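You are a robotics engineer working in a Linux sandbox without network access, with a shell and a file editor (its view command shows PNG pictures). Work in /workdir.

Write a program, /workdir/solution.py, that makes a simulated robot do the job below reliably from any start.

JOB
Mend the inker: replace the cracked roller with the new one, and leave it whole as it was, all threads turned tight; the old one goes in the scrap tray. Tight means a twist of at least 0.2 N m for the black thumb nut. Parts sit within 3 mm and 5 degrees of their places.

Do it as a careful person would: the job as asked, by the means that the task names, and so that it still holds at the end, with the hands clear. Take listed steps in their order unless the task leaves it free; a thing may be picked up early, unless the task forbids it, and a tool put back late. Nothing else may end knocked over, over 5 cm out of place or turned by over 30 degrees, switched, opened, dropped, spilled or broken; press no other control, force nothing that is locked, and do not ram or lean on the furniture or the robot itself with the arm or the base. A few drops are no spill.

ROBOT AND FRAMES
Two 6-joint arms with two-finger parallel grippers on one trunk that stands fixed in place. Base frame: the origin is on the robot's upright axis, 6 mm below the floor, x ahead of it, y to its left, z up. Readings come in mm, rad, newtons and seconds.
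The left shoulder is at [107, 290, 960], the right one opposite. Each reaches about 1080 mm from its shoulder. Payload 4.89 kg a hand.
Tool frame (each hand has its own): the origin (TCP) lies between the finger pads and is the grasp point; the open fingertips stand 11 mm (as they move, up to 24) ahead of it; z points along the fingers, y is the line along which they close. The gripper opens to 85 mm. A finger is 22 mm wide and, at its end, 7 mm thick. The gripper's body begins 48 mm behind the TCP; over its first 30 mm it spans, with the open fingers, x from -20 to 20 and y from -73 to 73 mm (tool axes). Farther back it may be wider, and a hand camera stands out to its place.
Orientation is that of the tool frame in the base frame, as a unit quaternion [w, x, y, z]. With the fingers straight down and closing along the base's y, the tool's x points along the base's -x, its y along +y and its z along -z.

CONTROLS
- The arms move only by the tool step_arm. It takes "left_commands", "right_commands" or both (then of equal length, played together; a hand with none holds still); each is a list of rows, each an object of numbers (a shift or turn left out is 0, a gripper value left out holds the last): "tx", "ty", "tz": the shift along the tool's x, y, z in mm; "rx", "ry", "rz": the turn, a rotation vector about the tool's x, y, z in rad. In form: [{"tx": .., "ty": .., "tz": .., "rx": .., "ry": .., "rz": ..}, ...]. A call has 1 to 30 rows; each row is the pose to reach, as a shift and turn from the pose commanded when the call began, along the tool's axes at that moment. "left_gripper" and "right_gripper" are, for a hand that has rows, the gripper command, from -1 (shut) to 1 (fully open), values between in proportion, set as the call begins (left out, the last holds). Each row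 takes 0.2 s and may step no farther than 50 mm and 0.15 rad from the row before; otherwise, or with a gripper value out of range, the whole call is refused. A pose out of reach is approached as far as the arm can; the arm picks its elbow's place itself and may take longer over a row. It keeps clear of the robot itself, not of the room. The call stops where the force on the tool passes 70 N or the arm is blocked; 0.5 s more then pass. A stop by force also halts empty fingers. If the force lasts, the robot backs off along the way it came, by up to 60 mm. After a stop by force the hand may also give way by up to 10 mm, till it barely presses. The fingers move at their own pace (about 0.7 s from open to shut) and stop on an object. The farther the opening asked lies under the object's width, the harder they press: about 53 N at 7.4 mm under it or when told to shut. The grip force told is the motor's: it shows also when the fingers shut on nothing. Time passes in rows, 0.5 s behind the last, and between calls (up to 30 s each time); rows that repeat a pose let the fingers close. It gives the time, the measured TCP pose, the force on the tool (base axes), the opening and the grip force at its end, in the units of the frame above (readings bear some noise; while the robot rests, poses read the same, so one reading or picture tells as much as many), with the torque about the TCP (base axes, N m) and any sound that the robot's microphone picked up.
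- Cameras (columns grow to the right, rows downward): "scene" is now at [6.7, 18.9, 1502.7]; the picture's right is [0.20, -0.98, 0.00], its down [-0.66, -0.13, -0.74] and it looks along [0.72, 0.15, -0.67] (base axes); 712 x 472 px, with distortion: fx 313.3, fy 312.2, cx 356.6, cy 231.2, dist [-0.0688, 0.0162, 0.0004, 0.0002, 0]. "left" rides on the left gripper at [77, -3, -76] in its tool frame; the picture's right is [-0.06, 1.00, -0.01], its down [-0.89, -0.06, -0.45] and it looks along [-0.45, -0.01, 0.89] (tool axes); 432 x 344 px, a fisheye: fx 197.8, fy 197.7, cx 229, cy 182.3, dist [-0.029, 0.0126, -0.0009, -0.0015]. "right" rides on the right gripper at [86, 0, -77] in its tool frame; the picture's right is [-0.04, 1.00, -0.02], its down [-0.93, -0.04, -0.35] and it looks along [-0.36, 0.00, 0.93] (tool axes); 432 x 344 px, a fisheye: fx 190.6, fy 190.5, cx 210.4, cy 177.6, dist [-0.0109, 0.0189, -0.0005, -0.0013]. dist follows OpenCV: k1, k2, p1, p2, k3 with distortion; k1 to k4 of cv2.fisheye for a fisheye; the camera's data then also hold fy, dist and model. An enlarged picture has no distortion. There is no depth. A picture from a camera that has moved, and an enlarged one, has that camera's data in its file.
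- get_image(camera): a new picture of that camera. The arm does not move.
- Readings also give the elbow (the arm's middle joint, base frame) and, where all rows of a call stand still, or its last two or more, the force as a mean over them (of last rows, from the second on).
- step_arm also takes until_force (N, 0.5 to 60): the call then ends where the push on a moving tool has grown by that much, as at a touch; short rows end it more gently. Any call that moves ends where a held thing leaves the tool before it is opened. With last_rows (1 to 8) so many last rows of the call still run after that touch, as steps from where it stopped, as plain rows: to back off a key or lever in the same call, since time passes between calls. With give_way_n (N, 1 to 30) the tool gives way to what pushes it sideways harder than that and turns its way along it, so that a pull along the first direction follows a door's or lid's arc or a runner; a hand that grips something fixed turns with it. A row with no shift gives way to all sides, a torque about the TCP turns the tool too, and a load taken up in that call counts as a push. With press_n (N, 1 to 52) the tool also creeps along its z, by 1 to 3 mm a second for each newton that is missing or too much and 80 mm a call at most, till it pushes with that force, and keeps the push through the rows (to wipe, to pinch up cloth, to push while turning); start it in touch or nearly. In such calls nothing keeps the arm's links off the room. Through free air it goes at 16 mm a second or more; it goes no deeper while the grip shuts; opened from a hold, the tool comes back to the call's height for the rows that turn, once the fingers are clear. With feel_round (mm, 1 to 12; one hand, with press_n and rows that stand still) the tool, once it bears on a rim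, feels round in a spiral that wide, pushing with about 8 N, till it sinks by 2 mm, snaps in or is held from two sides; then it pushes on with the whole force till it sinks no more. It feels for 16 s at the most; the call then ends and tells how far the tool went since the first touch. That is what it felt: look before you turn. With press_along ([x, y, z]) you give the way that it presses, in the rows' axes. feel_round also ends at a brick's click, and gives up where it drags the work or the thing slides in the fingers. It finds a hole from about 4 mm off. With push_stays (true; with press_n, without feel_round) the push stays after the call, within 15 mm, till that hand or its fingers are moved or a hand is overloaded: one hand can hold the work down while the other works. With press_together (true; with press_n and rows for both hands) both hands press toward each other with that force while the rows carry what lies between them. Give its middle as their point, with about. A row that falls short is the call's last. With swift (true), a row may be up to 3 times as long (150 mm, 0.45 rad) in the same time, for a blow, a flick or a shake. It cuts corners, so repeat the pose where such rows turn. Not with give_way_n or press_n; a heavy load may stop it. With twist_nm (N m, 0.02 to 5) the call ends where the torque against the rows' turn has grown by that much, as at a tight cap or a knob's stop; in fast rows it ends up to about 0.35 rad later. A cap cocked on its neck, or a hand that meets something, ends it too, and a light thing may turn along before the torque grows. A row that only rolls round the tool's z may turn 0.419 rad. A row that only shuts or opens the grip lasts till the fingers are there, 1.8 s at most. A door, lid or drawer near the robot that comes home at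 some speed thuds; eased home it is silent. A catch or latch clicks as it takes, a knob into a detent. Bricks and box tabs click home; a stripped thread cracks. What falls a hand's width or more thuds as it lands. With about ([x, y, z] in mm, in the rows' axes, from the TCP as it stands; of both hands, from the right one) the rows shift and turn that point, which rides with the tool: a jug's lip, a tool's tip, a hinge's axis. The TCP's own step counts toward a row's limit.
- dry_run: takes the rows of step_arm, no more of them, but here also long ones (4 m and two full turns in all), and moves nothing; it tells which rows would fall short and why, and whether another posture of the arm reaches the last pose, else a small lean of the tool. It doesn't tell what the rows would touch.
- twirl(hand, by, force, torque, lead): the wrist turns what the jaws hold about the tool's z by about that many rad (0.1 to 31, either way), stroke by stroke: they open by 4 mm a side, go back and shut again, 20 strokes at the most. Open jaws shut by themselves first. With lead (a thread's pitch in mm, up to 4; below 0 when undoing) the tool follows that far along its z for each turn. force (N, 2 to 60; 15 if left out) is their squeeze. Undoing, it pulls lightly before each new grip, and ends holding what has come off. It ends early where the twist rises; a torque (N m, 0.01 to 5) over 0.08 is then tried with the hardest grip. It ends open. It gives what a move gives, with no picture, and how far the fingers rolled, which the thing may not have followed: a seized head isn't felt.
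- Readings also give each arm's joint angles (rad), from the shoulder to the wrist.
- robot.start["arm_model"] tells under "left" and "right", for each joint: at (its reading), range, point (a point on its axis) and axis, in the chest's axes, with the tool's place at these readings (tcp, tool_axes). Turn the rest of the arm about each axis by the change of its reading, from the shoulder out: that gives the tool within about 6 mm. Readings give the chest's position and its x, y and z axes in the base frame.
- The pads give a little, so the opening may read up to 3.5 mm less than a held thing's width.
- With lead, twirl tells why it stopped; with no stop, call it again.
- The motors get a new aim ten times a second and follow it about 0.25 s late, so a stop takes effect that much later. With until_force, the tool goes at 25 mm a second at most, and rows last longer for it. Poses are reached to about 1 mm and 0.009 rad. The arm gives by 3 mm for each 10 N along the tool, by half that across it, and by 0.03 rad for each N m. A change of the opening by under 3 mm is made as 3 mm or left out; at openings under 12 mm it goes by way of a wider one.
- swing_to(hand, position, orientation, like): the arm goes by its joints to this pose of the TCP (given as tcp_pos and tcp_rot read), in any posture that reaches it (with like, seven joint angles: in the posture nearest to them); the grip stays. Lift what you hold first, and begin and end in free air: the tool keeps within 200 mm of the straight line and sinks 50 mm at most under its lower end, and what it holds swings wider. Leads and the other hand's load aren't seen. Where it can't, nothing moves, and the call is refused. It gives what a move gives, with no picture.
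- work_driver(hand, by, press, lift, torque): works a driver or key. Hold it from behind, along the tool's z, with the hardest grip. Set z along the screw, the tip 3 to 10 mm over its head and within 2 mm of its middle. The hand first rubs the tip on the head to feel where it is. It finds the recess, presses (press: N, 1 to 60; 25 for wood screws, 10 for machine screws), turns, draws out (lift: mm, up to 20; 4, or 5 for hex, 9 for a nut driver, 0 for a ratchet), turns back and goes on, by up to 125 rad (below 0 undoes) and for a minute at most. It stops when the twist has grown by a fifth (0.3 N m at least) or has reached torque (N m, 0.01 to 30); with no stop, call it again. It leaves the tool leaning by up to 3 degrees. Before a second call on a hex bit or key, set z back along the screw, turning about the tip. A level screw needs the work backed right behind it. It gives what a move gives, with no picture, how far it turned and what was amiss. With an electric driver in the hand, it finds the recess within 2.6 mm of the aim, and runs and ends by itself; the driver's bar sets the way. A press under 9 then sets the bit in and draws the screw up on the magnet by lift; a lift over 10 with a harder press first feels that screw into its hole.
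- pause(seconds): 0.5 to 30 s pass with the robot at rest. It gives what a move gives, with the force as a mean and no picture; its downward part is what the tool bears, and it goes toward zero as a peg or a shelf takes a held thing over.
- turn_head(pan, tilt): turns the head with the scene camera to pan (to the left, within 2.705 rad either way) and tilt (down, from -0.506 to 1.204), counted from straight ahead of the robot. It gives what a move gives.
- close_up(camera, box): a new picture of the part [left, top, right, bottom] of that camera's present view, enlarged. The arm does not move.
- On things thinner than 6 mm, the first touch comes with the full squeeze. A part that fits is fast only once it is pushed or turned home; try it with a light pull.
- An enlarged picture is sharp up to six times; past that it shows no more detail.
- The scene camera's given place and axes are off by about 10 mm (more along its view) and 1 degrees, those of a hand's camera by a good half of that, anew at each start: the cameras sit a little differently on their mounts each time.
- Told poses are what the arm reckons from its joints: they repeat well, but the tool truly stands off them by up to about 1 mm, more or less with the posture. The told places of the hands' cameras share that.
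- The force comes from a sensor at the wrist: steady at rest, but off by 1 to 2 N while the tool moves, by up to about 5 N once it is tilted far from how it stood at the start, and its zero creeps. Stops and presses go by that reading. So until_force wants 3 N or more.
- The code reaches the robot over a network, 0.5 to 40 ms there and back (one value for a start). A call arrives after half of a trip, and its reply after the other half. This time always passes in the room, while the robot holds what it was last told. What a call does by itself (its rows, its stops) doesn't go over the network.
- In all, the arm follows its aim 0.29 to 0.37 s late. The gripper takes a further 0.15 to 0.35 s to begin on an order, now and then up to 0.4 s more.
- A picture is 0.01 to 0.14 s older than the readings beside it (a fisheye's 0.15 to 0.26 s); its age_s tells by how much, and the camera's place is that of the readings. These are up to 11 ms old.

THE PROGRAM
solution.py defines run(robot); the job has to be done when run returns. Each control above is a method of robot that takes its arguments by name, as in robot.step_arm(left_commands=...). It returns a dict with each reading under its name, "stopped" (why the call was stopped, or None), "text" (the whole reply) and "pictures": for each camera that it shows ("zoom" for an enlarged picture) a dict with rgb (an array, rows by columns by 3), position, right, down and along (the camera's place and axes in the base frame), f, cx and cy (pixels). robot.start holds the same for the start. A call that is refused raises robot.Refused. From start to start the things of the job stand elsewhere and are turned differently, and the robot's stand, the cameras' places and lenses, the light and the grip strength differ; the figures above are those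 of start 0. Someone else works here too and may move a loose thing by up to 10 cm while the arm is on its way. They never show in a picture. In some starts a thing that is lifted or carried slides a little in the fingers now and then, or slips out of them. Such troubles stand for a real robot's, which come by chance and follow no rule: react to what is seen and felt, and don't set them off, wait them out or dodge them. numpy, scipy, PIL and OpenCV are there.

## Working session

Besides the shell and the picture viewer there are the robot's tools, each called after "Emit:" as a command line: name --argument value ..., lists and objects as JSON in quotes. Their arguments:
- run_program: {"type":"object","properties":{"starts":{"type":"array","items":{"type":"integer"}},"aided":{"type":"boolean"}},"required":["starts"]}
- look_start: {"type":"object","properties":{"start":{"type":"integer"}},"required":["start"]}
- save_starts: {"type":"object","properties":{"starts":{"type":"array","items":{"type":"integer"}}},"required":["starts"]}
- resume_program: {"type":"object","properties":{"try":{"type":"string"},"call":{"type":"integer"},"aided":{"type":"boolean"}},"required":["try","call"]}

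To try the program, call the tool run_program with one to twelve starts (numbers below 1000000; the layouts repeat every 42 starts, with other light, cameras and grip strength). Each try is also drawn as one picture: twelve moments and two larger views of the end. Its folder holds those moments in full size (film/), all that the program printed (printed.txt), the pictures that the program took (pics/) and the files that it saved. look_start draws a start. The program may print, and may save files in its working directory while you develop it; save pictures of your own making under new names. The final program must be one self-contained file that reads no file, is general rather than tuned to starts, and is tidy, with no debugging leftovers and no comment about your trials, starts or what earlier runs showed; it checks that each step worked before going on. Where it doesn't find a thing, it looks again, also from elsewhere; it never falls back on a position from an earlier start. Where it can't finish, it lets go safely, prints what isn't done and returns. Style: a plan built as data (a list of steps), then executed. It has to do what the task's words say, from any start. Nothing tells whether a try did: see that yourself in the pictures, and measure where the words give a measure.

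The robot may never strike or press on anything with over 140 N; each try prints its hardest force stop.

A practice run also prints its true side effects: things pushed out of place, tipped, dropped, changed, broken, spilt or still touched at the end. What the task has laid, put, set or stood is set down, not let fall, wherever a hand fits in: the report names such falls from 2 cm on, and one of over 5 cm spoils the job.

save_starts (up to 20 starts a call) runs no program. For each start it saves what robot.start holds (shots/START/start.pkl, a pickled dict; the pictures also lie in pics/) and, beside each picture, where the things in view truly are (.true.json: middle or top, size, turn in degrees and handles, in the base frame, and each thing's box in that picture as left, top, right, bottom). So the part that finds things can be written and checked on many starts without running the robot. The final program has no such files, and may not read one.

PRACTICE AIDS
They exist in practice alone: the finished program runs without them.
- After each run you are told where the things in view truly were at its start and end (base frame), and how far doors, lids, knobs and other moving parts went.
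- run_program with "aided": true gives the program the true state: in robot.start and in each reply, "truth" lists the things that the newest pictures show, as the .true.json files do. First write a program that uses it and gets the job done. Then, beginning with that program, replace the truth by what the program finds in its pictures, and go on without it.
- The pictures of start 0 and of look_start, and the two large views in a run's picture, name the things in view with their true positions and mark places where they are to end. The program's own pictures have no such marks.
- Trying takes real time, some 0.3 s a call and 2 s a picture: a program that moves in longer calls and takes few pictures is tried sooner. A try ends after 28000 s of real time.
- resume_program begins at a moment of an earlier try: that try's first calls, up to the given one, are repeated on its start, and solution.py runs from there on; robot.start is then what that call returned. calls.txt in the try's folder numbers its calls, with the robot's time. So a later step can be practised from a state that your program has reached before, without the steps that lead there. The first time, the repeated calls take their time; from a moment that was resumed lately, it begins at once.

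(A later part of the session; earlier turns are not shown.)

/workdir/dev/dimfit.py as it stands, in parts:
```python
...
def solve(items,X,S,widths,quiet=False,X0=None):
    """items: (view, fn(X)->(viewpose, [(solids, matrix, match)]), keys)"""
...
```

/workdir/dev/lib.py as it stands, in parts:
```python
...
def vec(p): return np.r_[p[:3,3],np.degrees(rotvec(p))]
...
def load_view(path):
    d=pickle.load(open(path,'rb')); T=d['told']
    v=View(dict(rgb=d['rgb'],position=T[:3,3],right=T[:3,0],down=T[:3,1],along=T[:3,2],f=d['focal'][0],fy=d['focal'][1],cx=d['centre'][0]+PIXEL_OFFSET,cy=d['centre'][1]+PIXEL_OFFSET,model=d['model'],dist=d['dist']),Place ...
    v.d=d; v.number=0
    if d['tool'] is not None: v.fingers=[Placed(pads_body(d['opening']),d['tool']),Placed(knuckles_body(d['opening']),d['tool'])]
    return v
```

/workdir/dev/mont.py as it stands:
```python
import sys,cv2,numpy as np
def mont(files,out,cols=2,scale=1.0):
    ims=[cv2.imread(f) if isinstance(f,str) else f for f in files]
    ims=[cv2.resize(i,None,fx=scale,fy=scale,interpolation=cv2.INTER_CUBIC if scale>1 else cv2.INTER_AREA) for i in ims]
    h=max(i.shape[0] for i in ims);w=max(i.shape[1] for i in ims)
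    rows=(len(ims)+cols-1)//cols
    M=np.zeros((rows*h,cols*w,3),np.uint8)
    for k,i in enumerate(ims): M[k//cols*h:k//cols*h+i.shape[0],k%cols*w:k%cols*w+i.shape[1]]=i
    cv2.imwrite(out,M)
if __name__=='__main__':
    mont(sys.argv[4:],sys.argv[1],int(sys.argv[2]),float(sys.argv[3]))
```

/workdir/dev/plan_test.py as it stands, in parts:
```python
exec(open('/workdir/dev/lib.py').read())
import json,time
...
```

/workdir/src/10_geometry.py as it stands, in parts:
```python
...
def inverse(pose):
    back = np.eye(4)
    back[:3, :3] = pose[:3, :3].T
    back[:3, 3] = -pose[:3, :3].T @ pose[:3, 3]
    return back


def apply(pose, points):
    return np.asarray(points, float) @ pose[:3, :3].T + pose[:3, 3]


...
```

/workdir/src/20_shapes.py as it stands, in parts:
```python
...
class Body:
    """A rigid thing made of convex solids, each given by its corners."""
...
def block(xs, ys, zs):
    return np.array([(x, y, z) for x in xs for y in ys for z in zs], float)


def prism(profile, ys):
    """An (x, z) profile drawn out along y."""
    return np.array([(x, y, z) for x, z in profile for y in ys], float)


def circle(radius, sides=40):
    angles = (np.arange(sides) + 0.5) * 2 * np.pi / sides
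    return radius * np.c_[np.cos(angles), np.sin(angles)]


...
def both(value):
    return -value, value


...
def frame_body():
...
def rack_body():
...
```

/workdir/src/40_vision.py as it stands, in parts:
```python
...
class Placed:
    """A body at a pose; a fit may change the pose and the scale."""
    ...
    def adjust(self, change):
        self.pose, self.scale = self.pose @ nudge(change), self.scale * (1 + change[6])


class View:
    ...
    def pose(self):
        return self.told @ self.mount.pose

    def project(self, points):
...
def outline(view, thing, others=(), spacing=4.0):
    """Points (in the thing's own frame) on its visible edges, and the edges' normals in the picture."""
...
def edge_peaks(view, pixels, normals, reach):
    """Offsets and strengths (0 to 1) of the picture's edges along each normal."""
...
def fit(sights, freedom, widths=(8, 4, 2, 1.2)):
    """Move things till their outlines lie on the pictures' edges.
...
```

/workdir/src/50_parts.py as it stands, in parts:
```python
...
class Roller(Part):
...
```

Emit:
run_program --starts '[0,38,29]' --aided true

```text
start 0: the program crashed; ended at 485 s after 266 calls; force stops 0; side effects: iu rider is still touched; picture: runs/012_start0/film.png
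truly, at the start (base frame, mm): cream rider roller middle [770.0, 194.0, 885.0], turned -78.0 degrees; copper roller middle [770.0, 194.0, 855.0], turned -78.0 degrees; new roller middle [819.0, -101.0, 780.0], turned -79.0 degrees; aluminium bridge middle [770.0, 194.0, 903.0], turned -78.0 degrees; black thumb nut middle [753.0, 278.0, 920.0], turned -78.0 degrees; black thumb nut middle [788.0, 111.0, 920.0], turned -78.0 degrees; cracked roller middle [770.0, 194.0, 817.0], turned -78.0 degrees; scrap tray inside top [738.0, 490.0, 750.0], turned -60.0 degrees
truly, at the end (base frame, mm): cream rider roller middle [771.0, 194.0, 908.0], turned -78.0 degrees; copper roller middle [770.0, 195.0, 855.0], turned -78.0 degrees; new roller middle [771.0, 195.0, 817.0], turned -78.0 degrees; aluminium bridge middle [579.0, 155.0, 756.0], turned -78.0 degrees; black thumb nut middle [644.0, 215.0, 753.0], turned -68.0 degrees; black thumb nut middle [661.0, 127.0, 753.0], turned -65.0 degrees; cracked roller middle [732.0, 493.0, 771.0], turned -60.0 degrees; scrap tray inside top [738.0, 490.0, 750.0], turned -60.0 degrees; tall can with yellow ink middle [973.0, 274.0, 822.0], turned -108.0 degrees; scrap tray middle [738.0, 490.0, 766.0], turned -60.0 degrees
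Traceback (most recent call last):
  File "solution.py", line 1295, in run
    fitter.bring(name, place)
    ~~~~~~~~~~~~^^^^^^^^^^^^^
  File "solution.py", line 1157, in bring
    self.put(part, spots)
    ~~~~~~~~^^^^^^^^^^^^^
  File "solution.py", line 1194, in put
    self.lower(part, goal @ spin @ inverse(self.hold), spot.depth)
    ~~~~~~~~~~^^^^^^^^^^^^^^^^^^^^^^^^^^^^^^^^^^^^^^^^^^^^^^^^^^^^
  File "solution.py", line 1206, in lower
    raise Trouble(f"the {part.name} does not go in")
<run_path>.Trouble: the cream roller does not go in

start 38: the program crashed; ended at 562 s after 274 calls; force stops 0; side effects: yellow can is still touched; picture: runs/012_start38/film.png
truly, at the start (base frame, mm): cream rider roller middle [855.0, 117.0, 887.0], turned -78.0 degrees; copper roller middle [855.0, 117.0, 855.0], turned -78.0 degrees; new roller middle [908.0, -179.0, 776.0], turned -78.0 degrees; aluminium bridge middle [855.0, 117.0, 906.0], turned -78.0 degrees; black thumb nut middle [837.0, 205.0, 924.0], turned -78.0 degrees; black thumb nut middle [874.0, 29.0, 924.0], turned -78.0 degrees; cracked roller middle [855.0, 117.0, 815.0], turned -78.0 degrees; scrap tray inside top [814.0, 430.0, 744.0], turned -78.0 degrees; tall can with yellow ink middle [672.0, 122.0, 816.0], turned -98.0 degrees
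truly, at the end (base frame, mm): cream rider roller middle [757.0, -210.0, 776.0], turned -78.0 degrees; copper roller middle [831.0, -194.0, 776.0], turned -78.0 degrees; new roller middle [908.0, -179.0, 776.0], turned -78.0 degrees; aluminium bridge middle [679.0, 448.0, 751.0], turned -78.0 degrees; black thumb nut middle [705.0, 254.0, 748.0], turned -167.0 degrees; black thumb nut middle [648.0, 303.0, 748.0], turned 11.0 degrees; cracked roller middle [856.0, 117.0, 815.0], turned -78.0 degrees; scrap tray inside top [814.0, 430.0, 744.0], turned -78.0 degrees; tall can with yellow ink middle [672.0, 122.0, 816.0], turned -98.0 degrees; scrap tray middle [814.0, 430.0, 759.0], turned -78.0 degrees
Traceback (most recent call last):
  File "solution.py", line 1295, in run
    fitter.bring(name, place)
    ~~~~~~~~~~~~^^^^^^^^^^^^^
  File "solution.py", line 1156, in bring
    self.take(part, spots)
    ~~~~~~~~~^^^^^^^^^^^^^
  File "solution.py", line 1168, in take
    self.bench.go(arm, hover, part.gape)
    ~~~~~~~~~~~~~^^^^^^^^^^^^^^^^^^^^^^^
  File "solution.py", line 1073, in go
    arm.travel(*self.route(arm, goal, max(opening or 0, arm.opening), part, hold), opening=opening)
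    ~~~~~~~~~~^^^^^^^^^^^^^^^^^^^^^^^^^^^^^^^^^^^^^^^^^^^^^^^^^^^^^^^^^^^^^^^^^^^^^^^^^^^^^^^^^^^^^
  File "solution.py", line 336, in travel
    self.send([motion(back @ pose) for pose in poses[first:first + 30]], opening)
    ~~~~~~~~~^^^^^^^^^^^^^^^^^^^^^^^^^^^^^^^^^^^^^^^^^^^^^^^^^^^^^^^^^^^^^^^^^^^^
  File "solution.py", line 316, in send
    raise Trouble(f"the {self.name} arm fell short of its aim")
<run_path>.Trouble: the left arm fell short of its aim

start 29: the program crashed; ended at 452 s after 240 calls; force stops 0; side effects: iu new is still touched; picture: runs/012_start29/film.png
truly, at the start (base frame, mm): cream rider roller middle [793.0, -11.0, 895.0], turned -97.0 degrees; copper roller middle [793.0, -11.0, 861.0], turned -97.0 degrees; new roller middle [746.0, -307.0, 777.0], turned -97.0 degrees; aluminium bridge middle [793.0, -11.0, 915.0], turned -97.0 degrees; black thumb nut middle [805.0, 85.0, 934.0], turned -97.0 degrees; black thumb nut middle [781.0, -106.0, 934.0], turned -97.0 degrees; cracked roller middle [793.0, -11.0, 818.0], turned -97.0 degrees; scrap tray inside top [878.0, 277.0, 742.0], turned -81.0 degrees; vacuum flask middle [660.0, 244.0, 871.0], turned 141.0 degrees
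truly, at the end (base frame, mm): cream rider roller middle [585.0, -287.0, 777.0], turned -97.0 degrees; copper roller middle [667.0, -298.0, 777.0], turned -97.0 degrees; new roller middle [792.0, -12.0, 891.0], turned -97.0 degrees; aluminium bridge middle [595.0, -32.0, 750.0], turned -97.0 degrees; black thumb nut middle [613.0, 131.0, 747.0], turned -140.0 degrees; black thumb nut middle [666.0, -56.0, 747.0], turned -165.0 degrees; cracked roller middle [874.0, 277.0, 766.0], turned -81.0 degrees; scrap tray inside top [878.0, 277.0, 742.0], turned -81.0 degrees; vacuum flask middle [660.0, 244.0, 871.0], turned 141.0 degrees; scrap tray middle [878.0, 277.0, 758.0], turned -81.0 degrees; leaflet middle [1006.0, -304.0, 868.0], turned -100.0 degrees
Traceback (most recent call last):
  File "solution.py", line 1295, in run
    fitter.bring(name, place)
    ~~~~~~~~~~~~^^^^^^^^^^^^^
  File "solution.py", line 1157, in bring
    self.put(part, spots)
    ~~~~~~~~^^^^^^^^^^^^^
  File "solution.py", line 1194, in put
    self.lower(part, goal @ spin @ inverse(self.hold), spot.depth)
    ~~~~~~~~~~^^^^^^^^^^^^^^^^^^^^^^^^^^^^^^^^^^^^^^^^^^^^^^^^^^^^
  File "solution.py", line 1210, in lower
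    raise Trouble(f"the {part.name} does not go down")
<run_path>.Trouble: the new roller does not go down
```

```bash
cd /workdir && cat > dev/lg.sh <<'EOF'
#!/bin/bash
# lg.sh run from to : short log
sed -n "/STEP $2 /,/STEP $3 /p" runs/$1/log.txt | grep -v '^  view' | sed -e 's/  */ /g' -e "s/'until_force'/uf/" -e "s/'gripper'/g/" -e 's/stopped in row/ROW/' -e 's/(left hand)//' -e 's/(right hand)//' -e 's/array//g' | cut -c1-${W:-200}
EOF
chmod +x dev/lg.sh; dev/lg.sh 012_start0 0 99 | grep -v '^ #' | grep -v -E 'pull|route|line up'; dev/lg.sh 012_start0 8 99 | tail -8;  dev/lg.sh 012_start29 6 99 | tail -14; dev/lg.sh 012_start38 5 99 | head -30; python3 dev/mont.py pics/m.png 7 0.33 runs/012_start0/o*.jpg
```

```text
STEP 0 left nut table calls 46 wall 62 cpu 9
 choice 0.82 ('left', ([-0. , 0. , 19.15, 0. , -0. , 0. ]), ([ 0., 0., -15.]))
 confirm left nut 0.72 [-0.07 -0.72 -0.19 0. 0. 0. ] [753.3 276.61 919.93] truth [753.0, 278.0, 920.0] yaw 12.0 tilt 0
 in hand left nut 0.79 [ 0.51 -0.34 -0.07 -0.07 0.91 0. ] [644.72 212.32 772.88] truth [644.0, 214.0, 773.0] yaw 22.0 tilt 1
 lowered True [-0.27 0.35 1.1 -0. -0. -0. ] -1.0925213868939636
 confirm left nut 0.7 [ 0.84 0.7 -0.85 0. 0. 0. ] [644.51 214.72 753.94] truth [644.0, 215.0, 753.0] yaw 22.0 tilt 0
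STEP 1 right nut table calls 91 wall 164 cpu 10
 choice 0.82 ('left', ([-0. , 0. , 19.15, 0. , -0. , 0. ]), ([ 0., 0., -25.]))
 confirm right nut 0.69 [ 0.01 -1.05 -0.16 0. 0. 0. ] [787.93 109.98 919.96] truth [788.0, 111.0, 920.0] yaw 12.0 tilt 0
 in hand right nut 0.79 [ 0.86 -0.09 -0.51 -0.07 0.73 0. ] [662.91 125.66 771.85] truth [662.0, 127.0, 772.0] yaw 24.0 tilt 0
 lowered True [ 0.48 0.22 1.72 -0. -0. -0.01] -1.727198599884332
 confirm right nut 0.74 [-0.57 1.16 -0.79 0. 0. 0. ] [661.31 126.75 753.99] truth [661.0, 127.0, 753.0] yaw 25.0 tilt 0
STEP 2 bridge table calls 136 wall 281 cpu 12
 choice 0.1 ('left', ([-0. , 0. , 13.03, -0. , -0. , -1.57]), ([0., 0., 0.]))
 confirm bridge 0.93 [-0.51 -0.94 0.83 0.05 -0.03 0.01] [770.16 193.14 909.1 ] truth [770.0, 194.0, 903.0] yaw 12.0 tilt 0
 in hand bridge 0.91 [-0.05 -0.87 -1.48 -0.68 0.01 0.07] [580.37 152.8 777.69] truth [580.0, 154.0, 773.0] yaw 12.0 tilt 1
 lowered True [-0.74 -0.28 1.02 0. -0. 0. ] -1.0270435747620468
 confirm bridge 0.95 [-0.16 -0.63 -0.86 0.01 0.02 -0.04] [579.49 153.93 761.15] truth [579.0, 155.0, 756.0] yaw 12.0 tilt 0
STEP 3 cream roller rack calls 152 wall 306 cpu 13
 choice 0.13 ('left', ([-0. , 0. , 7.82, -0. , -0. , -1.57]), ([0., 0., 0.]))
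 confirm cream roller 0.76 [-0.15 -0.6 0.45 0.18 0. 0.03] [770.44 193.55 885.6 ] truth [770.0, 194.0, 885.0] yaw 12.0 tilt 0
 in hand cream roller 0.68 [-0.19 -0.4 -0.17 -0.25 0. 0.04] [ 677.69 -131.86 808.82] truth [678.0, -131.0, 809.0] yaw 12.0 tilt 0
 holder (0.6003855214689553, 499) [-0.35 -1.85 -0.07 0. 0. -0.01]
 lowered True [ 0.26 0.19 -0.36 -0. -0. -0. ] 0.36415150588368306
 confirm cream roller 0.77 [-1.14 0.31 0.8 -0.09 -0. 0.13] [ 675.66 -132.62 780.85] truth [676.0, -132.0, 780.0] yaw 12.0 tilt 11
STEP 4 copper roller rack calls 172 wall 335 cpu 14
 choice 0.13 ('left', ([-0. , 0. , 7.21, -0. , -0. , -1.57]), ([0., 0., 0.]))
 confirm copper roller 0.66 [ 0.75 -1.8 -1.41 -0.04 -0. 0.31] [771.56 192.56 853.73] truth [771.0, 194.0, 854.0] yaw 12.0 tilt 6
 in hand copper roller 0.72 [ 0.34 0.22 0.09 -0.13 0. -0.26] [ 747.11 -116.13 808.78] truth [748.0, -115.0, 809.0] yaw 12.0 tilt 7
 holder (0.611313233709498, 672) [-0.26 -1.84 -0.15 0. 0. -0. ]
 lowered True [-0.21 -0.04 -0.1 0. 0. 0. ] 0.10274734377230743
 confirm copper roller 0.72 [-0.76 0.15 0.02 -0.04 0. -0.17] [ 746.4 -118.19 780. ] truth [747.0, -117.0, 780.0] yaw 12.0 tilt 11
STEP 5 cracked roller tray calls 192 wall 363 cpu 15
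 choice 2.06 ('left', ([-0. , 0. , 11.31, -0. , -0. , -1.57]), ([ 0., -36., 0.]))
 confirm cracked roller 0.72 [-1.09 0.11 0.43 0.23 0. 1.11] [769.38 194.05 818.02] truth [771.0, 194.0, 817.0] yaw 12.0 tilt 5
 in hand cracked roller 0.6 [ 0.11 -1.08 -1.96 -1.3 -0. -0.41] [736.79 491.57 826.63] truth [736.0, 493.0, 827.0] yaw 29.0 tilt 43
 lowered True [ 0.37 -0.17 1.73 -0. -0. -0. ] -1.7212354428589833
 confirm cracked roller 0.54 [-1.87 0.74 -1.55 -0.15 0. -0.07] [732.95 492.33 770.78] truth [732.0, 493.0, 771.0] yaw 30.0 tilt 39
STEP 6 new roller inker calls 211 wall 395 cpu 17
 choice 2.24 ('left', ([-0. , 0. , 11.31, -0. , -0. , -1.57]), ([ 0., -8., 0.]))
 confirm new roller 0.84 [-1.76 -1.43 0.13 -0.12 0. -0.44] [ 817.88 -101.63 779.76] truth [819.0, -101.0, 780.0] yaw 11.0 tilt 34
 in hand new roller 0.74 [ 0. -0.08 0.3 -0.34 0.09 -0.09] [769.77 195.13 928.51] truth [769.0, 197.0, 929.0] yaw 12.0 tilt 6
 holder (0.6140085077411948, 552) [-0.63 -0.71 0.16 0. 0. 0.02]
 lowered True [-0.08 -0.49 0.93 -0. -0. 0. ] -1.0387755524069462
 confirm new roller 0.84 [-0.71 1.19 0.31 0.47 0. 1.11] [769.06 194.36 818.05] truth [771.0, 195.0, 817.0] yaw 12.0 tilt 11
STEP 7 copper roller inker calls 231 wall 431 cpu 19
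 choice 0.12 ('left', ([-0. , 0. , 7.21, -0. , -0. , -1.57]), ([0., 0., 0.]))
 confirm copper roller 0.73 [ 0.1 -0.22 -0.09 0.06 0. -0.06] [ 746.55 -118.38 779.91] truth [747.0, -117.0, 780.0] yaw 12.0 tilt 11
 in hand copper roller 0.71 [ 0.23 -0.31 -0.49 -0.06 -0. 0.01] [771.35 193.15 930.3 ] truth [771.0, 195.0, 931.0] yaw 11.0 tilt 12
 holder (0.6470728205871703, 219) [-0.21 -0.87 0.19 0. 0. 0.02]
 lowered True [-0.05 0.14 1.43 0.01 -0. -0. ] -1.4316110015244021
 confirm copper roller 0.68 [-0.31 0.02 -0.9 0.3 0. 0.1 ] [770.13 193.23 854.44] truth [770.0, 195.0, 855.0] yaw 12.0 tilt 13
STEP 8 cream roller inker calls 251 wall 460 cpu 20
 choice 0.12 ('left', ([-0. , 0. , 7.82, -0. , -0. , -1.57]), ([0., 0., 0.]))
 confirm cream roller 0.76 [ 0.19 -0.09 0.02 -0.02 0. 0.02] [ 675.86 -132.68 780.88] truth [676.0, -132.0, 780.0] yaw 12.0 tilt 11
 in hand cream roller 0.7 [-0.23 0.78 -0.15 0.92 0. 0. ] [768.55 195.11 930.03] truth [769.0, 195.0, 929.0] yaw 12.0 tilt 12
 holder (0.66385657409565, 304) [-0.23 -0.86 0.15 0. 0. 0.04]
 #262 479.3 l 2 {} [770.3 192.2 927.6] err [-0.47 -0.49 -0.73] 0.004 F [ 0.3 -0.5 -0.7] M [0.09 0.04 0. ] w 26.0 52.9 
 #263 480.4 l 2 {} [771.5 192.6 926.6] err [ 0.73 -0.09 0.77] 0.006 F [-0.7 -0.2 -0.4] M [ 0.04 -0.1 0.02] w 26.0 52.2 
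 line up 0.7798452371861231
 #264 481.4 l 2 {} [770.3 192.9 923.4] err [-0.47 0.21 -0.43] 0.003 F [ 0.4 -0.5 -0.4] M [ 0.09 0.04 -0.01] w 26.0 52.6 
 line up 0.5140754254787225
 #265 482.4 l 2 {} [771.3 193.4 922.2] err [ 0.53 0.71 -0.13] 0.003 F [ 0.3 -0.3 -0.2] M [ 0.06 0.03 -0.01] w 26.0 52.3 
 line up 0.7355557308036396
 #266 484.6 l 7 {uf: 6} [770.8 193. 916.6] err [0. 0. 0.] 0.0 F [-0.3 0.5 0.9] M [ 0.03 0. -0.01] w 26.0 52.8 ROW 7 : the force on the tool changed by as much as was asked; the commanded pose now li 
 route [5961.92 5962.72 5963.12 5132.56 1.87]
 #232 442.0 r 21 {} [789.4 -9.1 950.1] err [ 2.23 0.51 -0.68] 0.008 F [ 0.2 -1. -3. ] M [0.1 0.07 0.08] w 46.9 49.5 
 in hand new roller 0.77 [ 0.18 1.21 -0.47 0.1 -0. 0.07] [796.68 -8.82 941.78] truth [795.0, -9.0, 941.0] yaw -7.0 tilt 51
 holder (0.6555137347162185, 397) [-0.47 -0.18 0.14 0. 0. -0.02]
 #235 444.3 r 2 {} [785.6 -11.1 942.1] err [-0.5 -0.23 -0.06] 0.005 F [ 0.3 -0.8 -3. ] M [0.09 0.09 0.06] w 46.9 49.7 
 #236 445.3 r 2 {} [786.4 -10.2 940.1] err [0.3 0.67 0.44] 0.008 F [-0.1 -0.8 -2.9] M [0.1 0.04 0.08] w 46.9 49.3 
 line up 0.8412231572240074
 #237 446.3 r 2 {} [785.6 -11.1 936.7] err [-0.5 -0.23 -0.96] 0.008 F [ 0. -0.8 -2.9] M [0.1 0.04 0.06] w 46.9 49.3 
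 line up 0.7948461955098765
 #238 447.3 r 2 {} [786.1 -11.1 936.9] err [-0. -0.23 0.74] 0.009 F [ 0. -0.9 -3.2] M [0.11 0.04 0.09] w 46.9 50.4 
 line up 0.7117393710211672
 #239 449.5 r 8 {uf: 6} [786.2 -10.9 928. ] err [ 0.1 -0.03 -0.16] 0.004 F [ 0.5 -1. -2.4] M [0.11 0.14 0.09] w 46.9 49.5 
 #240 451.5 r 21 {uf: 8} [786.6 -11.1 900.1] err [0. 0. 0.] 0.0 F [ 0. -0.7 -3.9] M [ 0.09 -0.03 0.08] w 46.9 49.6 ROW 4 : the force on the tool changed by as much as was asked; the commanded pose now
 lowered True [ 0.21 -46.98 -55.17 -0.01 0. -0.01] 72.46111956680159
STEP 5 cracked roller tray calls 272 wall 523 cpu 18
 choice 15.82 ('left', ([ 0. , 4.89, 13.42, -0.27, 0.27, 1.55]), ([ 0., -40., 0.]))
 route [0.5 1.22 1.32]
 #273 556.2 r 21 {} [ 520.7 -601.6 1229.5] err [ 0.7 -1.6 -0.5] 0.007 F [-0.2 0.3 0.1] M [-0.03 -0.02 -0.01] w 52.0 0.0 
 route [5972. 5972.8 5972.83 11.29 11.16 2.69 2.54]
 #274 562.5 l 27 {g: 0.41} [808.8 134.5 892.8] err [ 2.53 1.8 24.1 ] 0.054 F [11.3 1.6 39.6] M [ 0.09 3.33 -0.16] w 58.8 0.1 
time: 562.5
left_tcp_pos: [808.8, 134.5, 892.8]
left_tcp_rot: [-0.14, 0.69, -0.633, 0.322]
left_ft_force: [11.3, 1.6, 39.6]
left_moment: [0.09, 3.33, -0.16]
left_gripper_width: 58.8
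left_gripper_force: 0.1
left_joint angles: [0.162, 0.7, 0.0, 1.649, 3.06, 1.459, 1.859]
left_elbow: [328.9, 368.9, 1285.0]
right_tcp_pos: [520.2, -601.6, 1229.6]
right_tcp_rot: [0.003, 0.0, 1.0, 0.003]
right_ft_force: [1.0, -0.2, 0.7]
right_moment: [0.03, 0.15, 0.02]
right_gripper_width: 52.0
right_gripper_force: 0.1
right_joint angles: [-0.651, -0.014, 0.0, 1.363, 1.349, 1.566, -0.653]
right_elbow: [60.0, -410.9, 1385.0]
left joints allow a turn about the tool's z of: [4.887, -1.047]
chest position: [-0.4, -0.1, 960.0]
chest axes: [[1.0, 0.0, 0.0007], [0.0, 1.0, 0.0001], [-0.0007, -0.0001, 1.0]]
head pan, tilt: [0.147, 0.752]
```

View /workdir/pics/m.png

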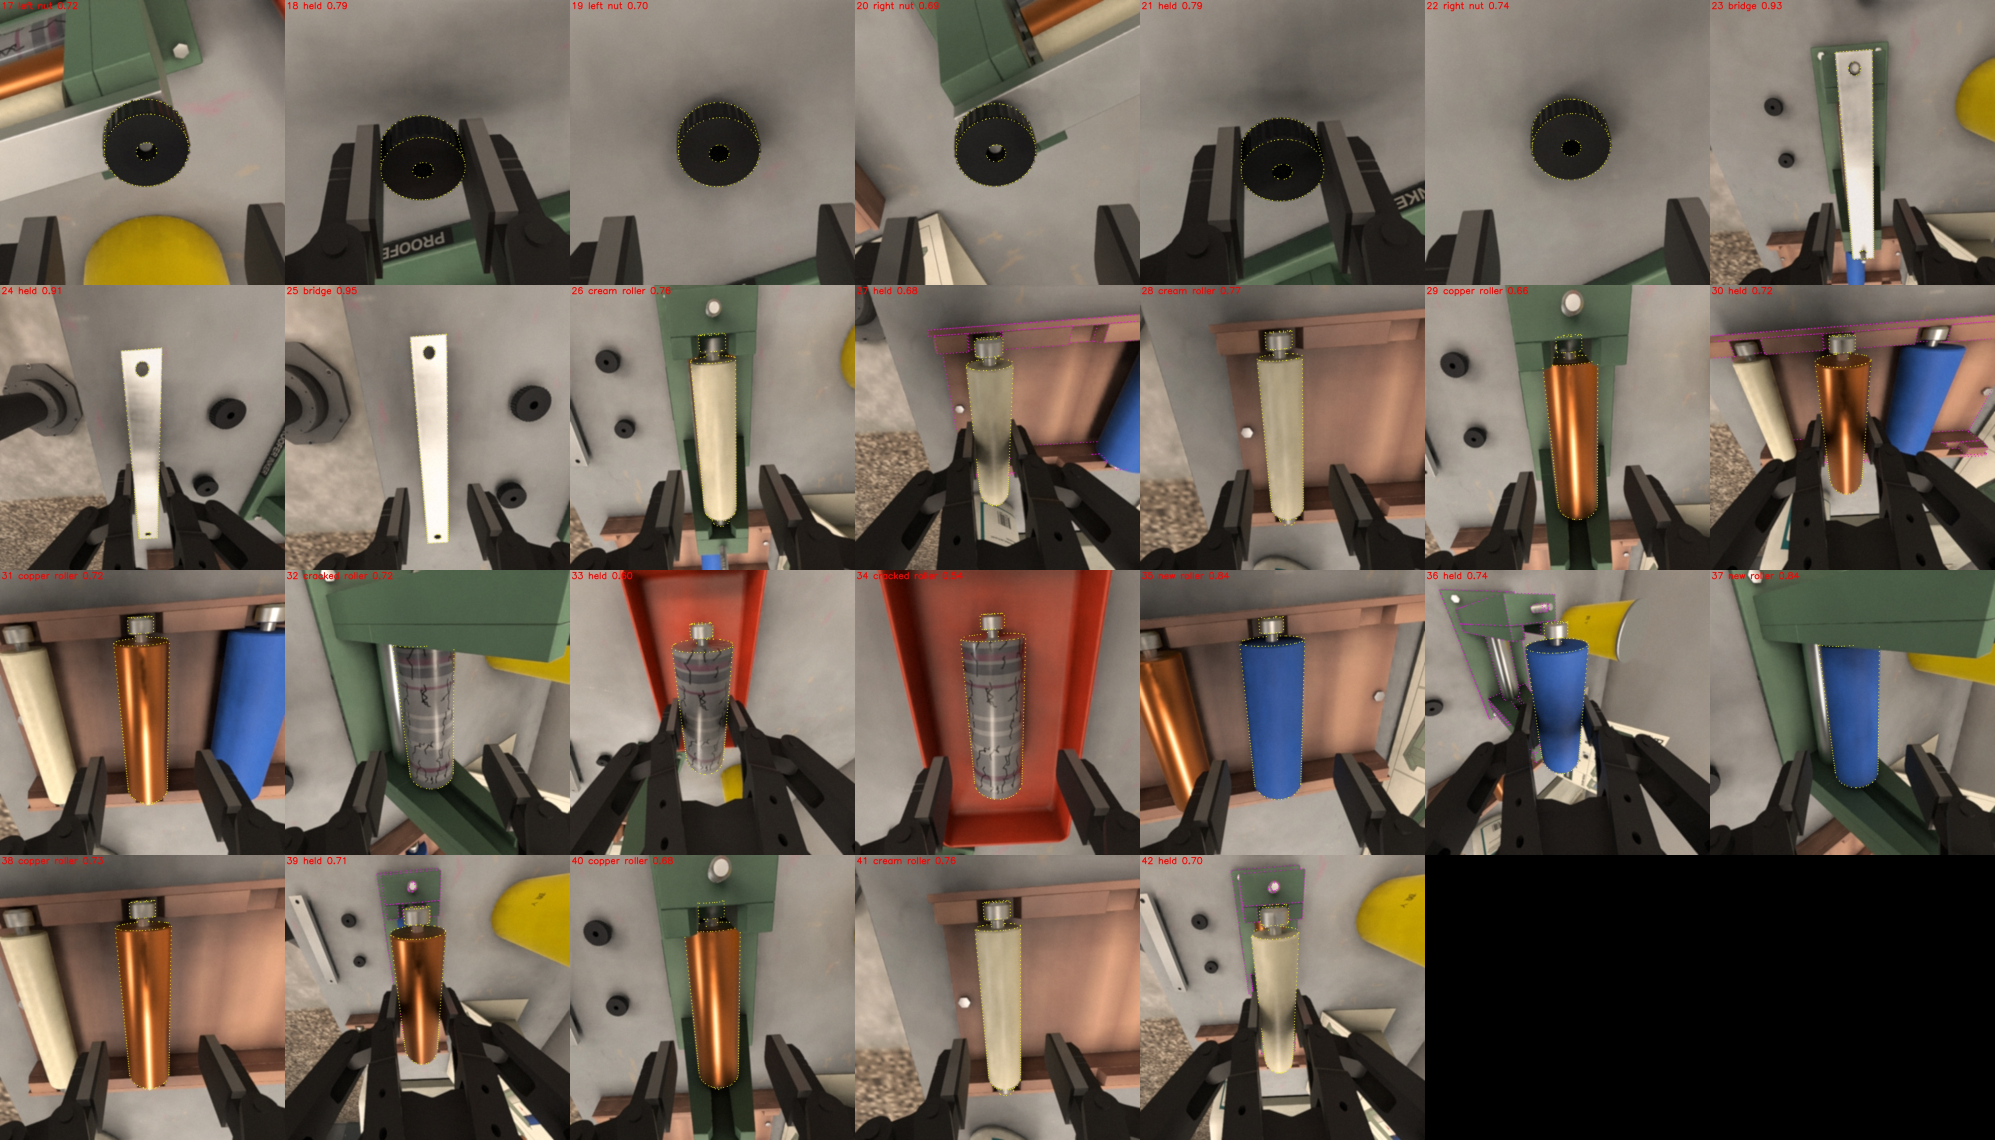

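```bash
cd /workdir; grep -E '#266|#245|#246|#247|#248' runs/012_start0/log.txt | cut -c1-420; grep -E '#240' runs/012_start29/log.txt | cut -c1-420; W=170 dev/lg.sh 012_start29 5 7 | head -32; python3 dev/mont.py pics/m.png 2 1.1 runs/012_start0/o042.jpg $(ls runs/012_start29/o*.jpg | tail -1)
```

```text
    #245 447.7 l 2 {} [769.3 194.  921.8] err [-0.86  0.48 -0.29] 0.004 F [ 0.3 -0.3 -2.4] M [0.06 0.03 0.  ] w 33.5 52.8  
    #246 449.7 l 7 {'until_force': 6} [770.9 193.  914.7] err [ 0.74 -0.52  0.61] 0.004 F [ 0.4  0.2 -2.7] M [-0.02  0.04  0.01] w 33.5 52.7  
    #247 454.5 l 16 {'until_force': 8} [770.3 193.5 861.6] err [0. 0. 0.] 0.0 F [-0.6  0.7 -0.2] M [-0.15 -0.1  -0.01] w 33.5 52.6 stopped in row 16 (left hand): the force on the tool changed by as much as was asked; the commanded pose now l 
    #248 455.8 l 1 {'gripper': 0.17} [770.4 193.4 861.6] err [ 0.1 -0.1  0. ] 0.0 F [0.  0.2 0.6] M [-0.02 -0.01 -0.01] w 49.6 0.1  
    #266 484.6 l 7 {'until_force': 6} [770.8 193.  916.6] err [0. 0. 0.] 0.0 F [-0.3  0.5  0.9] M [ 0.03  0.   -0.01] w 26.0 52.8 stopped in row 7 (left hand): the force on the tool changed by as much as was asked; the commanded pose now li 
    #240 451.5 r 21 {'until_force': 8} [786.6 -11.1 900.1] err [0. 0. 0.] 0.0 F [ 0.  -0.7 -3.9] M [ 0.09 -0.03  0.08] w 46.9 49.6 stopped in row 4 (right hand): the force on the tool changed by as much as was asked; the commanded pose now l 
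STEP 5 cracked roller tray calls 202 wall 382 cpu 16
 choice 3.49 ('left', ([ 0. , -2.62, 12.34, 0.16, 0.16, -1.56]), ([ 0., -40., 0.]))
 route [0.]
 #203 378.1 r 18 {} [ 521. -599.5 1231.3] err [1. 0.5 1.3] 0.007 F [-0.2 -0.1 -0.3] M [-0.01 -0.01 -0.02] w 54.4 0.1 
 route [5962.5 5963.3 5963.21 2.86 2.05]
 #204 384.5 l 28 {g: 0.48} [747.1 -19.6 873.7] err [ 1.24 0.62 -0.96] 0.002 F [0.8 0.6 0.2] M [-0.04 0.12 -0.04] w 62.9 0.1 
 confirm cracked roller 0.72 [-0.87 -1.21 -1.63 0.08 0. 0.3 ] [792.88 -11.5 817.57] truth [792.0, -11.0, 818.0] yaw -7.0 tilt 5
 #207 388.7 l 9 {uf: 6} [781.7 -14.1 829.9] err [-0.41 -0.32 -0.12] 0.003 F [0.2 0.1 0.4] M [0. 0.07 0. ] w 62.9 0.1 
 #208 389.7 l 2 {uf: 6} [784.7 -12.6 826.8] err [-0. 0.63 -0.22] 0.007 F [0.2 0.3 0. ] M [ 0. 0.04 -0.02] w 62.9 0.0 
 #209 391.7 l 1 {g: -1.0} [784.9 -13. 827.2] err [ 0.2 -0.4 0.4] 0.0 F [0.7 0.4 0.2] M [-0.01 0.09 0.01] w 46.9 50.8 
 #210 397.6 l 16 {uf: 25} [785.2 -12.6 952.9] err [0.3 0.4 0.18] 0.003 F [ 0.6 0.3 -3.2] M [-0.01 0.09 -0.01] w 46.9 50.8 
 route [5962.67 5963.1 5963.22 5418.27 2.49 2.67 3.11]
 #211 402.4 l 20 {} [876.9 274.3 833.8] err [-1.08 -0.1 -1.09] 0.009 F [-0.6 0.7 -3.1] M [-0.11 -0.1 0. ] w 46.9 50.6 
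 in hand cracked roller 0.77 [-0.18 0.31 1.36 0.46 -0. 0.07] [874.74 276.83 823.05] truth [875.0, 277.0, 821.0] yaw 9.0 tilt 44
 #214 404.6 l 2 {} [878.2 273.9 824.3] err [ 0.2 -0.28 -0.24] 0.004 F [ 0.1 0.5 -2.4] M [-0.11 -0.03 0. ] w 46.9 50.5 
 #215 405.6 l 2 {} [878.2 274.2 822. ] err [ 0.2 0.02 -0.04] 0.004 F [-0.6 0.8 -2.8] M [-0.14 -0.11 0. ] w 46.9 50.5 
 line up 0.39153204472859215
 #216 406.6 l 2 {} [878.2 274.3 820.2] err [0.2 0.12 0.16] 0.004 F [ 0.2 1. -3.3] M [-0.16 0.01 0.01] w 46.9 50.6 
 line up 0.39153204472859215
 #217 407.6 l 2 {} [877.5 274.1 819.1] err [-0.5 -0.08 0.56] 0.011 F [ 0.4 0.9 -2.7] M [-0.15 0.01 0.03] w 46.9 51.2 
 line up 0.6924902604762337
 #218 409.8 l 8 {uf: 6} [878.2 274.4 810.1] err [ 0.2 0.22 -0.44] 0.004 F [ 0. 0.8 -3.2] M [-0.12 -0.02 0.01] w 46.9 50.9 
 #219 413.5 l 14 {uf: 8} [878.4 274.8 778.6] err [0. 0. 0.] 0.0 F [ 0.3 0.6 -2.6] M [-0.12 0.02 0.01] w 46.9 50.4 ROW 13 : the force on the tool changed by as much as was
 lowered True [ 0.56 0.47 -0.01 0. -0.01 -0. ] 0.056824517057634694
 #220 414.7 l 1 {g: 0.48} [878.1 273.8 778.5] err [-0.3 -1. -0.1] 0.01 F [0. 1.4 0.1] M [-0.19 -0.02 0.02] w 62.9 0.0 
 #221 416.5 l 6 {} [887.8 262.4 838. ] err [-0.84 -2.06 -0.25] 0.01 F [ 0.3 1.3 -0.5] M [-0.17 0.03 0.02] w 62.9 0.1 
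 confirm cracked roller 0.75 [-1.87 0.19 -1.84 0.32 -0. 0.3 ] [874.01 276.63 765.83] truth [874.0, 277.0, 766.0] yaw 9.0 tilt 39
STEP 6 new roller inker calls 223 wall 424 cpu 18
 choice 1.89 ('right', ([-0. , -0. , 10.52, 0. , -0. , 1.57]), ([0., 0., 0.]))
 route [0.97 1.73 1.72 1.93]
 #224 423.4 l 21 {} [ 520.3 601. 1230.1] err [0.3 1. 0.1] 0.006 F [ 0.2 0. -0.4] M [-0.02 0.01 -0.01] w 62.9 0.0 
 route [0.]
```

View /workdir/pics/m.png

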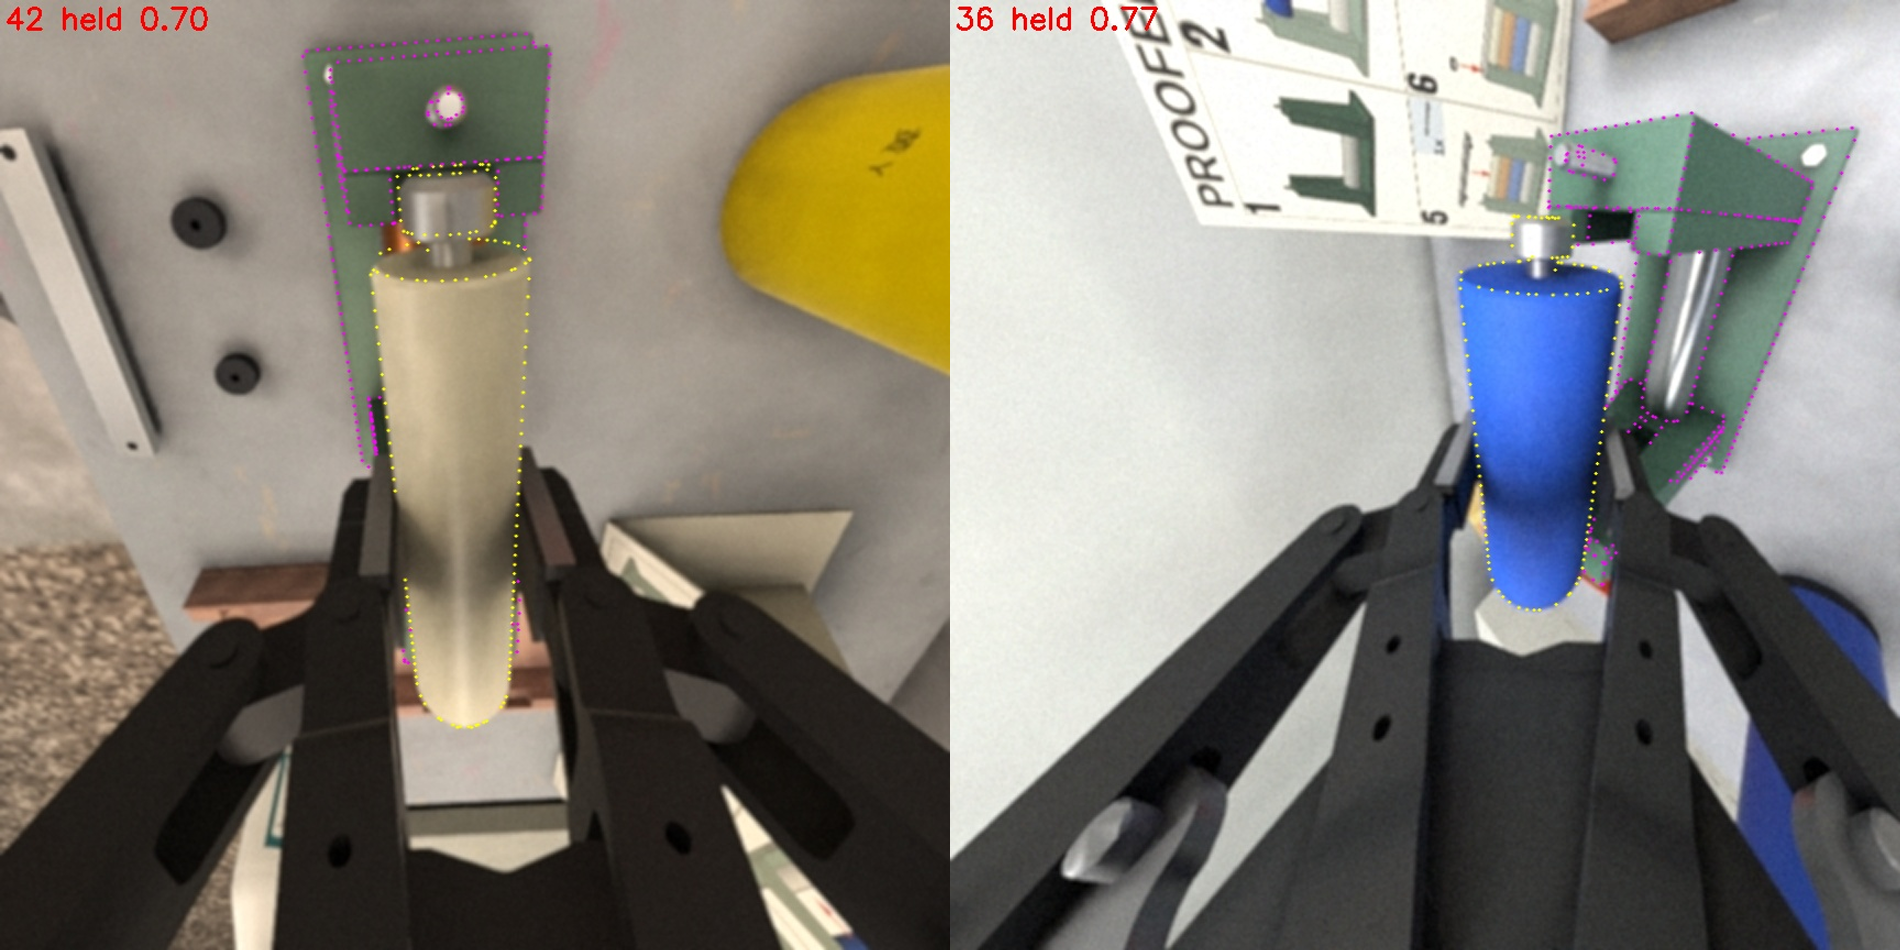

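```bash
cd /workdir && cat > dev/dimfit2.py <<'EOF'
exec(open('/workdir/dev/lib.py').read())
def dimfit(items, dims, free, widths=(4,3,2,1.5,1.2,1.0)):
    """items: dict(view, build(dims)->list of solids, thing(Placed), spreads, others)"""
    for it in items: it['moved']=np.zeros(7)
    nd=len(free); N=nd+7*len(items)
    for width in widths:
        S=[];O=[];T=[]
        for n,it in enumerate(items):
            v,t=it['view'],it['thing']; t.body=Body(*it['build'](dims))
            local,normals=outline(v,t,it['others'],3.0)
            if len(local)<5: continue
            pairs,share=outline.source
            px=v.project(apply(t.matrix,local)); sl=np.zeros((len(local),N))
            for j,name in enumerate(free):
                c=np.vstack(it['build']({**dims,name:dims[name]+0.01})); l=c[pairs[:,0]]+share[:,None]*(c[pairs[:,1]]-c[pairs[:,0]])
                sl[:,j]=3*100*np.sum((v.project(apply(t.matrix,l))-px)*normals,axis=1)
            for i,s in enumerate(it['spreads']):
                if s:
                    st=t.pose,t.scale; t.adjust(1e-3*s*np.eye(7)[i]); sl[:,nd+7*n+i]=1e3*np.sum((v.project(apply(t.matrix,local))-px)*normals,axis=1); t.pose,t.scale=st
            o,s=edge_peaks(v,px,normals,int(2.5*width)+1); S.append(sl);O.append(o);T.append(s)
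        slope,offset,strength=np.vstack(S),np.vstack(O),np.vstack(T)
        moved=np.r_[np.zeros(nd),np.concatenate([it['moved'] for it in items])]; step=np.zeros(N)
        for blur in np.geomspace(width,.55*width,8):
            pull=strength*np.exp(-.5*((offset-(slope@step)[:,None])/blur)**2); tot=pull.sum(1)+1e-9; w=tot/(tot+.3)/(8*blur**2); tg=(pull*offset).sum(1)/tot
            H=slope.T@(w[:,None]*slope)+np.eye(N); step=np.linalg.solve(H,slope.T@(w*tg)-moved)
        for j,name in enumerate(free): dims[name]+=3*step[j]
        for n,it in enumerate(items):
            d=step[nd+7*n:nd+7*n+7]; it['moved']+=d; it['thing'].adjust(d*np.array(it['spreads']))
    sd=3*np.sqrt(np.diag(np.linalg.inv(H)))[:nd]
    for it in items: it['thing'].body=Body(*it['build'](dims))
    print(' '.join(f'{n}={dims[n]:.2f}({s:.2f})' for n,s in zip(free,sd)))
def views_of(run):
    """(view number, kind, part name) from the log"""
    import re
    out=[];n=None
    for l in open(f'/workdir/runs/{run}/log.txt'):
        m=re.match(r'  view (\d+)',l)
        if m: n=int(m[1])
        m=re.match(r'  (confirm|in hand) ([a-z ]+) \d',l)
        if m: out.append((n,m[1],m[2]))
    return out
def crop(view,things,others,pts,size=420):
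    px=view.project(pts); c=px.mean(0); r=max(np.ptp(px,axis=0).max()/2,12); z=size/(2*r)
    M=np.array([[z,0,size/2-z*c[0]],[0,z,size/2-z*c[1]]]); im=cv2.warpAffine(np.ascontiguousarray(view.rgb[...,::-1]),M,(size,size),flags=cv2.INTER_CUBIC)
    im=(255*(im/255.)**.75).astype(np.uint8)
    for t,col in zip(things,[(0,255,255),(255,0,255),(0,255,0)]):
        l,_=outline(view,t,[*things,*others],spacing=12/z)
        for p in view.project(apply(t.matrix,l)): cv2.circle(im,tuple(np.round((M@np.r_[p,1])*16).astype(int).tolist()),12,col,-1,cv2.LINE_AA,4)
    return im
EOF
cat > dev/d_roller.py <<'EOF'
exec(open('/workdir/dev/dimfit2.py').read())
D=dict(cream=14.,copper=17.9,cracked=22.,new=22.,L=64.,ch=1.0,b0=69.5,b1=78.3,br=8.,ar=3.7)
def build(key):
    def f(d):
        r=d[key]
        return [np.vstack([prism(circle(r),both(d['L']-d['ch'])),prism(circle(r-d['ch']),both(d['L']))]),prism(circle(d['ar'],16),both(d['b0']+.5))]+[prism(circle(d['br'],24),(e*d['b0'],e*d['b1'])) for e in(1,-1)]
    return f
items=[]
for run in('012_start0','012_start29','012_start38'):
    for n,kind,name in views_of(run):
        if 'roller' not in name: continue
        v=load_view(f'/workdir/runs/{run}/v{n:03d}.pkl'); pose,k=v.d['parts'][name]; key=name.split()[0]
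        t=Placed(Body(*build(key)(D)),pose,k)
        oth=v.fingers+[Placed(frame_body(),*v.d['frame']),Placed(rack_body(),*v.d['rack'])]
        sp=Roller.gripped if kind=='in hand' else (3,3,.7,.005,0,.03,0)
        fit([(v,[t],oth)],{t:sp})
        items.append(dict(view=v,build=build(key),thing=t,spreads=sp,others=oth,kind=kind,run=run,pose0=pose))
dimfit(items,D,list(D))
for run in('012_start0','012_start29','012_start38'): dimfit([i for i in items if i['run']==run],dict(D),list(D),(1.5,1))
dimfit(items,D,list(D),(1.5,1))
H=[i for i in items if i['kind']=='in hand']
for i in H: print(vec(inverse(i['pose0'])@i['thing'].pose))
ims=[]
for i in H[:4]+H[7:11]:
    t=i['thing']; e=np.sign(apply(inverse(t.pose),i['view'].pose[:3,3])[1])
    ims.append(crop(i['view'],[t],i['others'],apply(t.matrix,block(both(22),(e*58,e*80),(0,)))))
mont(ims,'/workdir/pics/m.png',4)
EOF
python3 dev/d_roller.py
```

```text
cream=14.13(0.03) copper=17.67(0.04) cracked=21.91(0.06) new=22.05(0.07) L=63.47(0.09) ch=-0.01(0.03) b0=68.53(0.10) b1=77.73(0.10) br=8.10(0.05) ar=4.08(0.08)
cream=14.21(0.06) copper=17.59(0.07) cracked=21.93(0.10) new=22.06(0.10) L=63.37(0.13) ch=0.00(0.04) b0=68.32(0.15) b1=77.80(0.16) br=8.18(0.07) ar=4.13(0.12)
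cream=14.09(0.06) copper=17.55(0.07) cracked=21.93(0.09) new=22.04(0.10) L=63.50(0.15) ch=-0.02(0.06) b0=68.53(0.17) b1=77.81(0.18) br=8.11(0.08) ar=4.05(0.15)
cream=14.11(0.06) copper=17.75(0.07) cracked=21.91(3.00) new=22.05(3.00) L=63.44(0.19) ch=-0.04(0.08) b0=68.70(0.21) b1=77.60(0.22) br=8.01(0.09) ar=4.02(0.18)
cream=14.16(0.03) copper=17.60(0.04) cracked=21.92(0.06) new=22.05(0.06) L=63.40(0.09) ch=-0.01(0.03) b0=68.44(0.10) b1=77.72(0.10) br=8.12(0.05) ar=4.09(0.08)
[-0.21 -0.   -0.27 -0.66 -0.    0.01]
[ 0.25  1.76  1.83  0.49 -0.   -0.42]
[-0.17 -0.39 -1.54 -1.48 -0.01 -0.83]
[ 0.15  0.48  0.72 -0.53  0.    0.09]
[ 0.18  0.45  0.65 -0.13 -0.    0.08]
[-0.39  1.17 -0.28  0.69  0.   -0.04]
[ 0.21  0.17 -1.71  1.12 -0.   -0.04]
[ 0.28 -2.07 -3.    0.44 -0.    0.07]
[-0.33  0.85  2.58  0.32 -0.    0.13]
[ 0.21  0.41 -0.14  0.16 -0.    0.17]
[-0.16  0.49 -0.88 -0.58 -0.    0.17]
[ 0.05  1.03  3.33 -0.97  0.    0.14]
```

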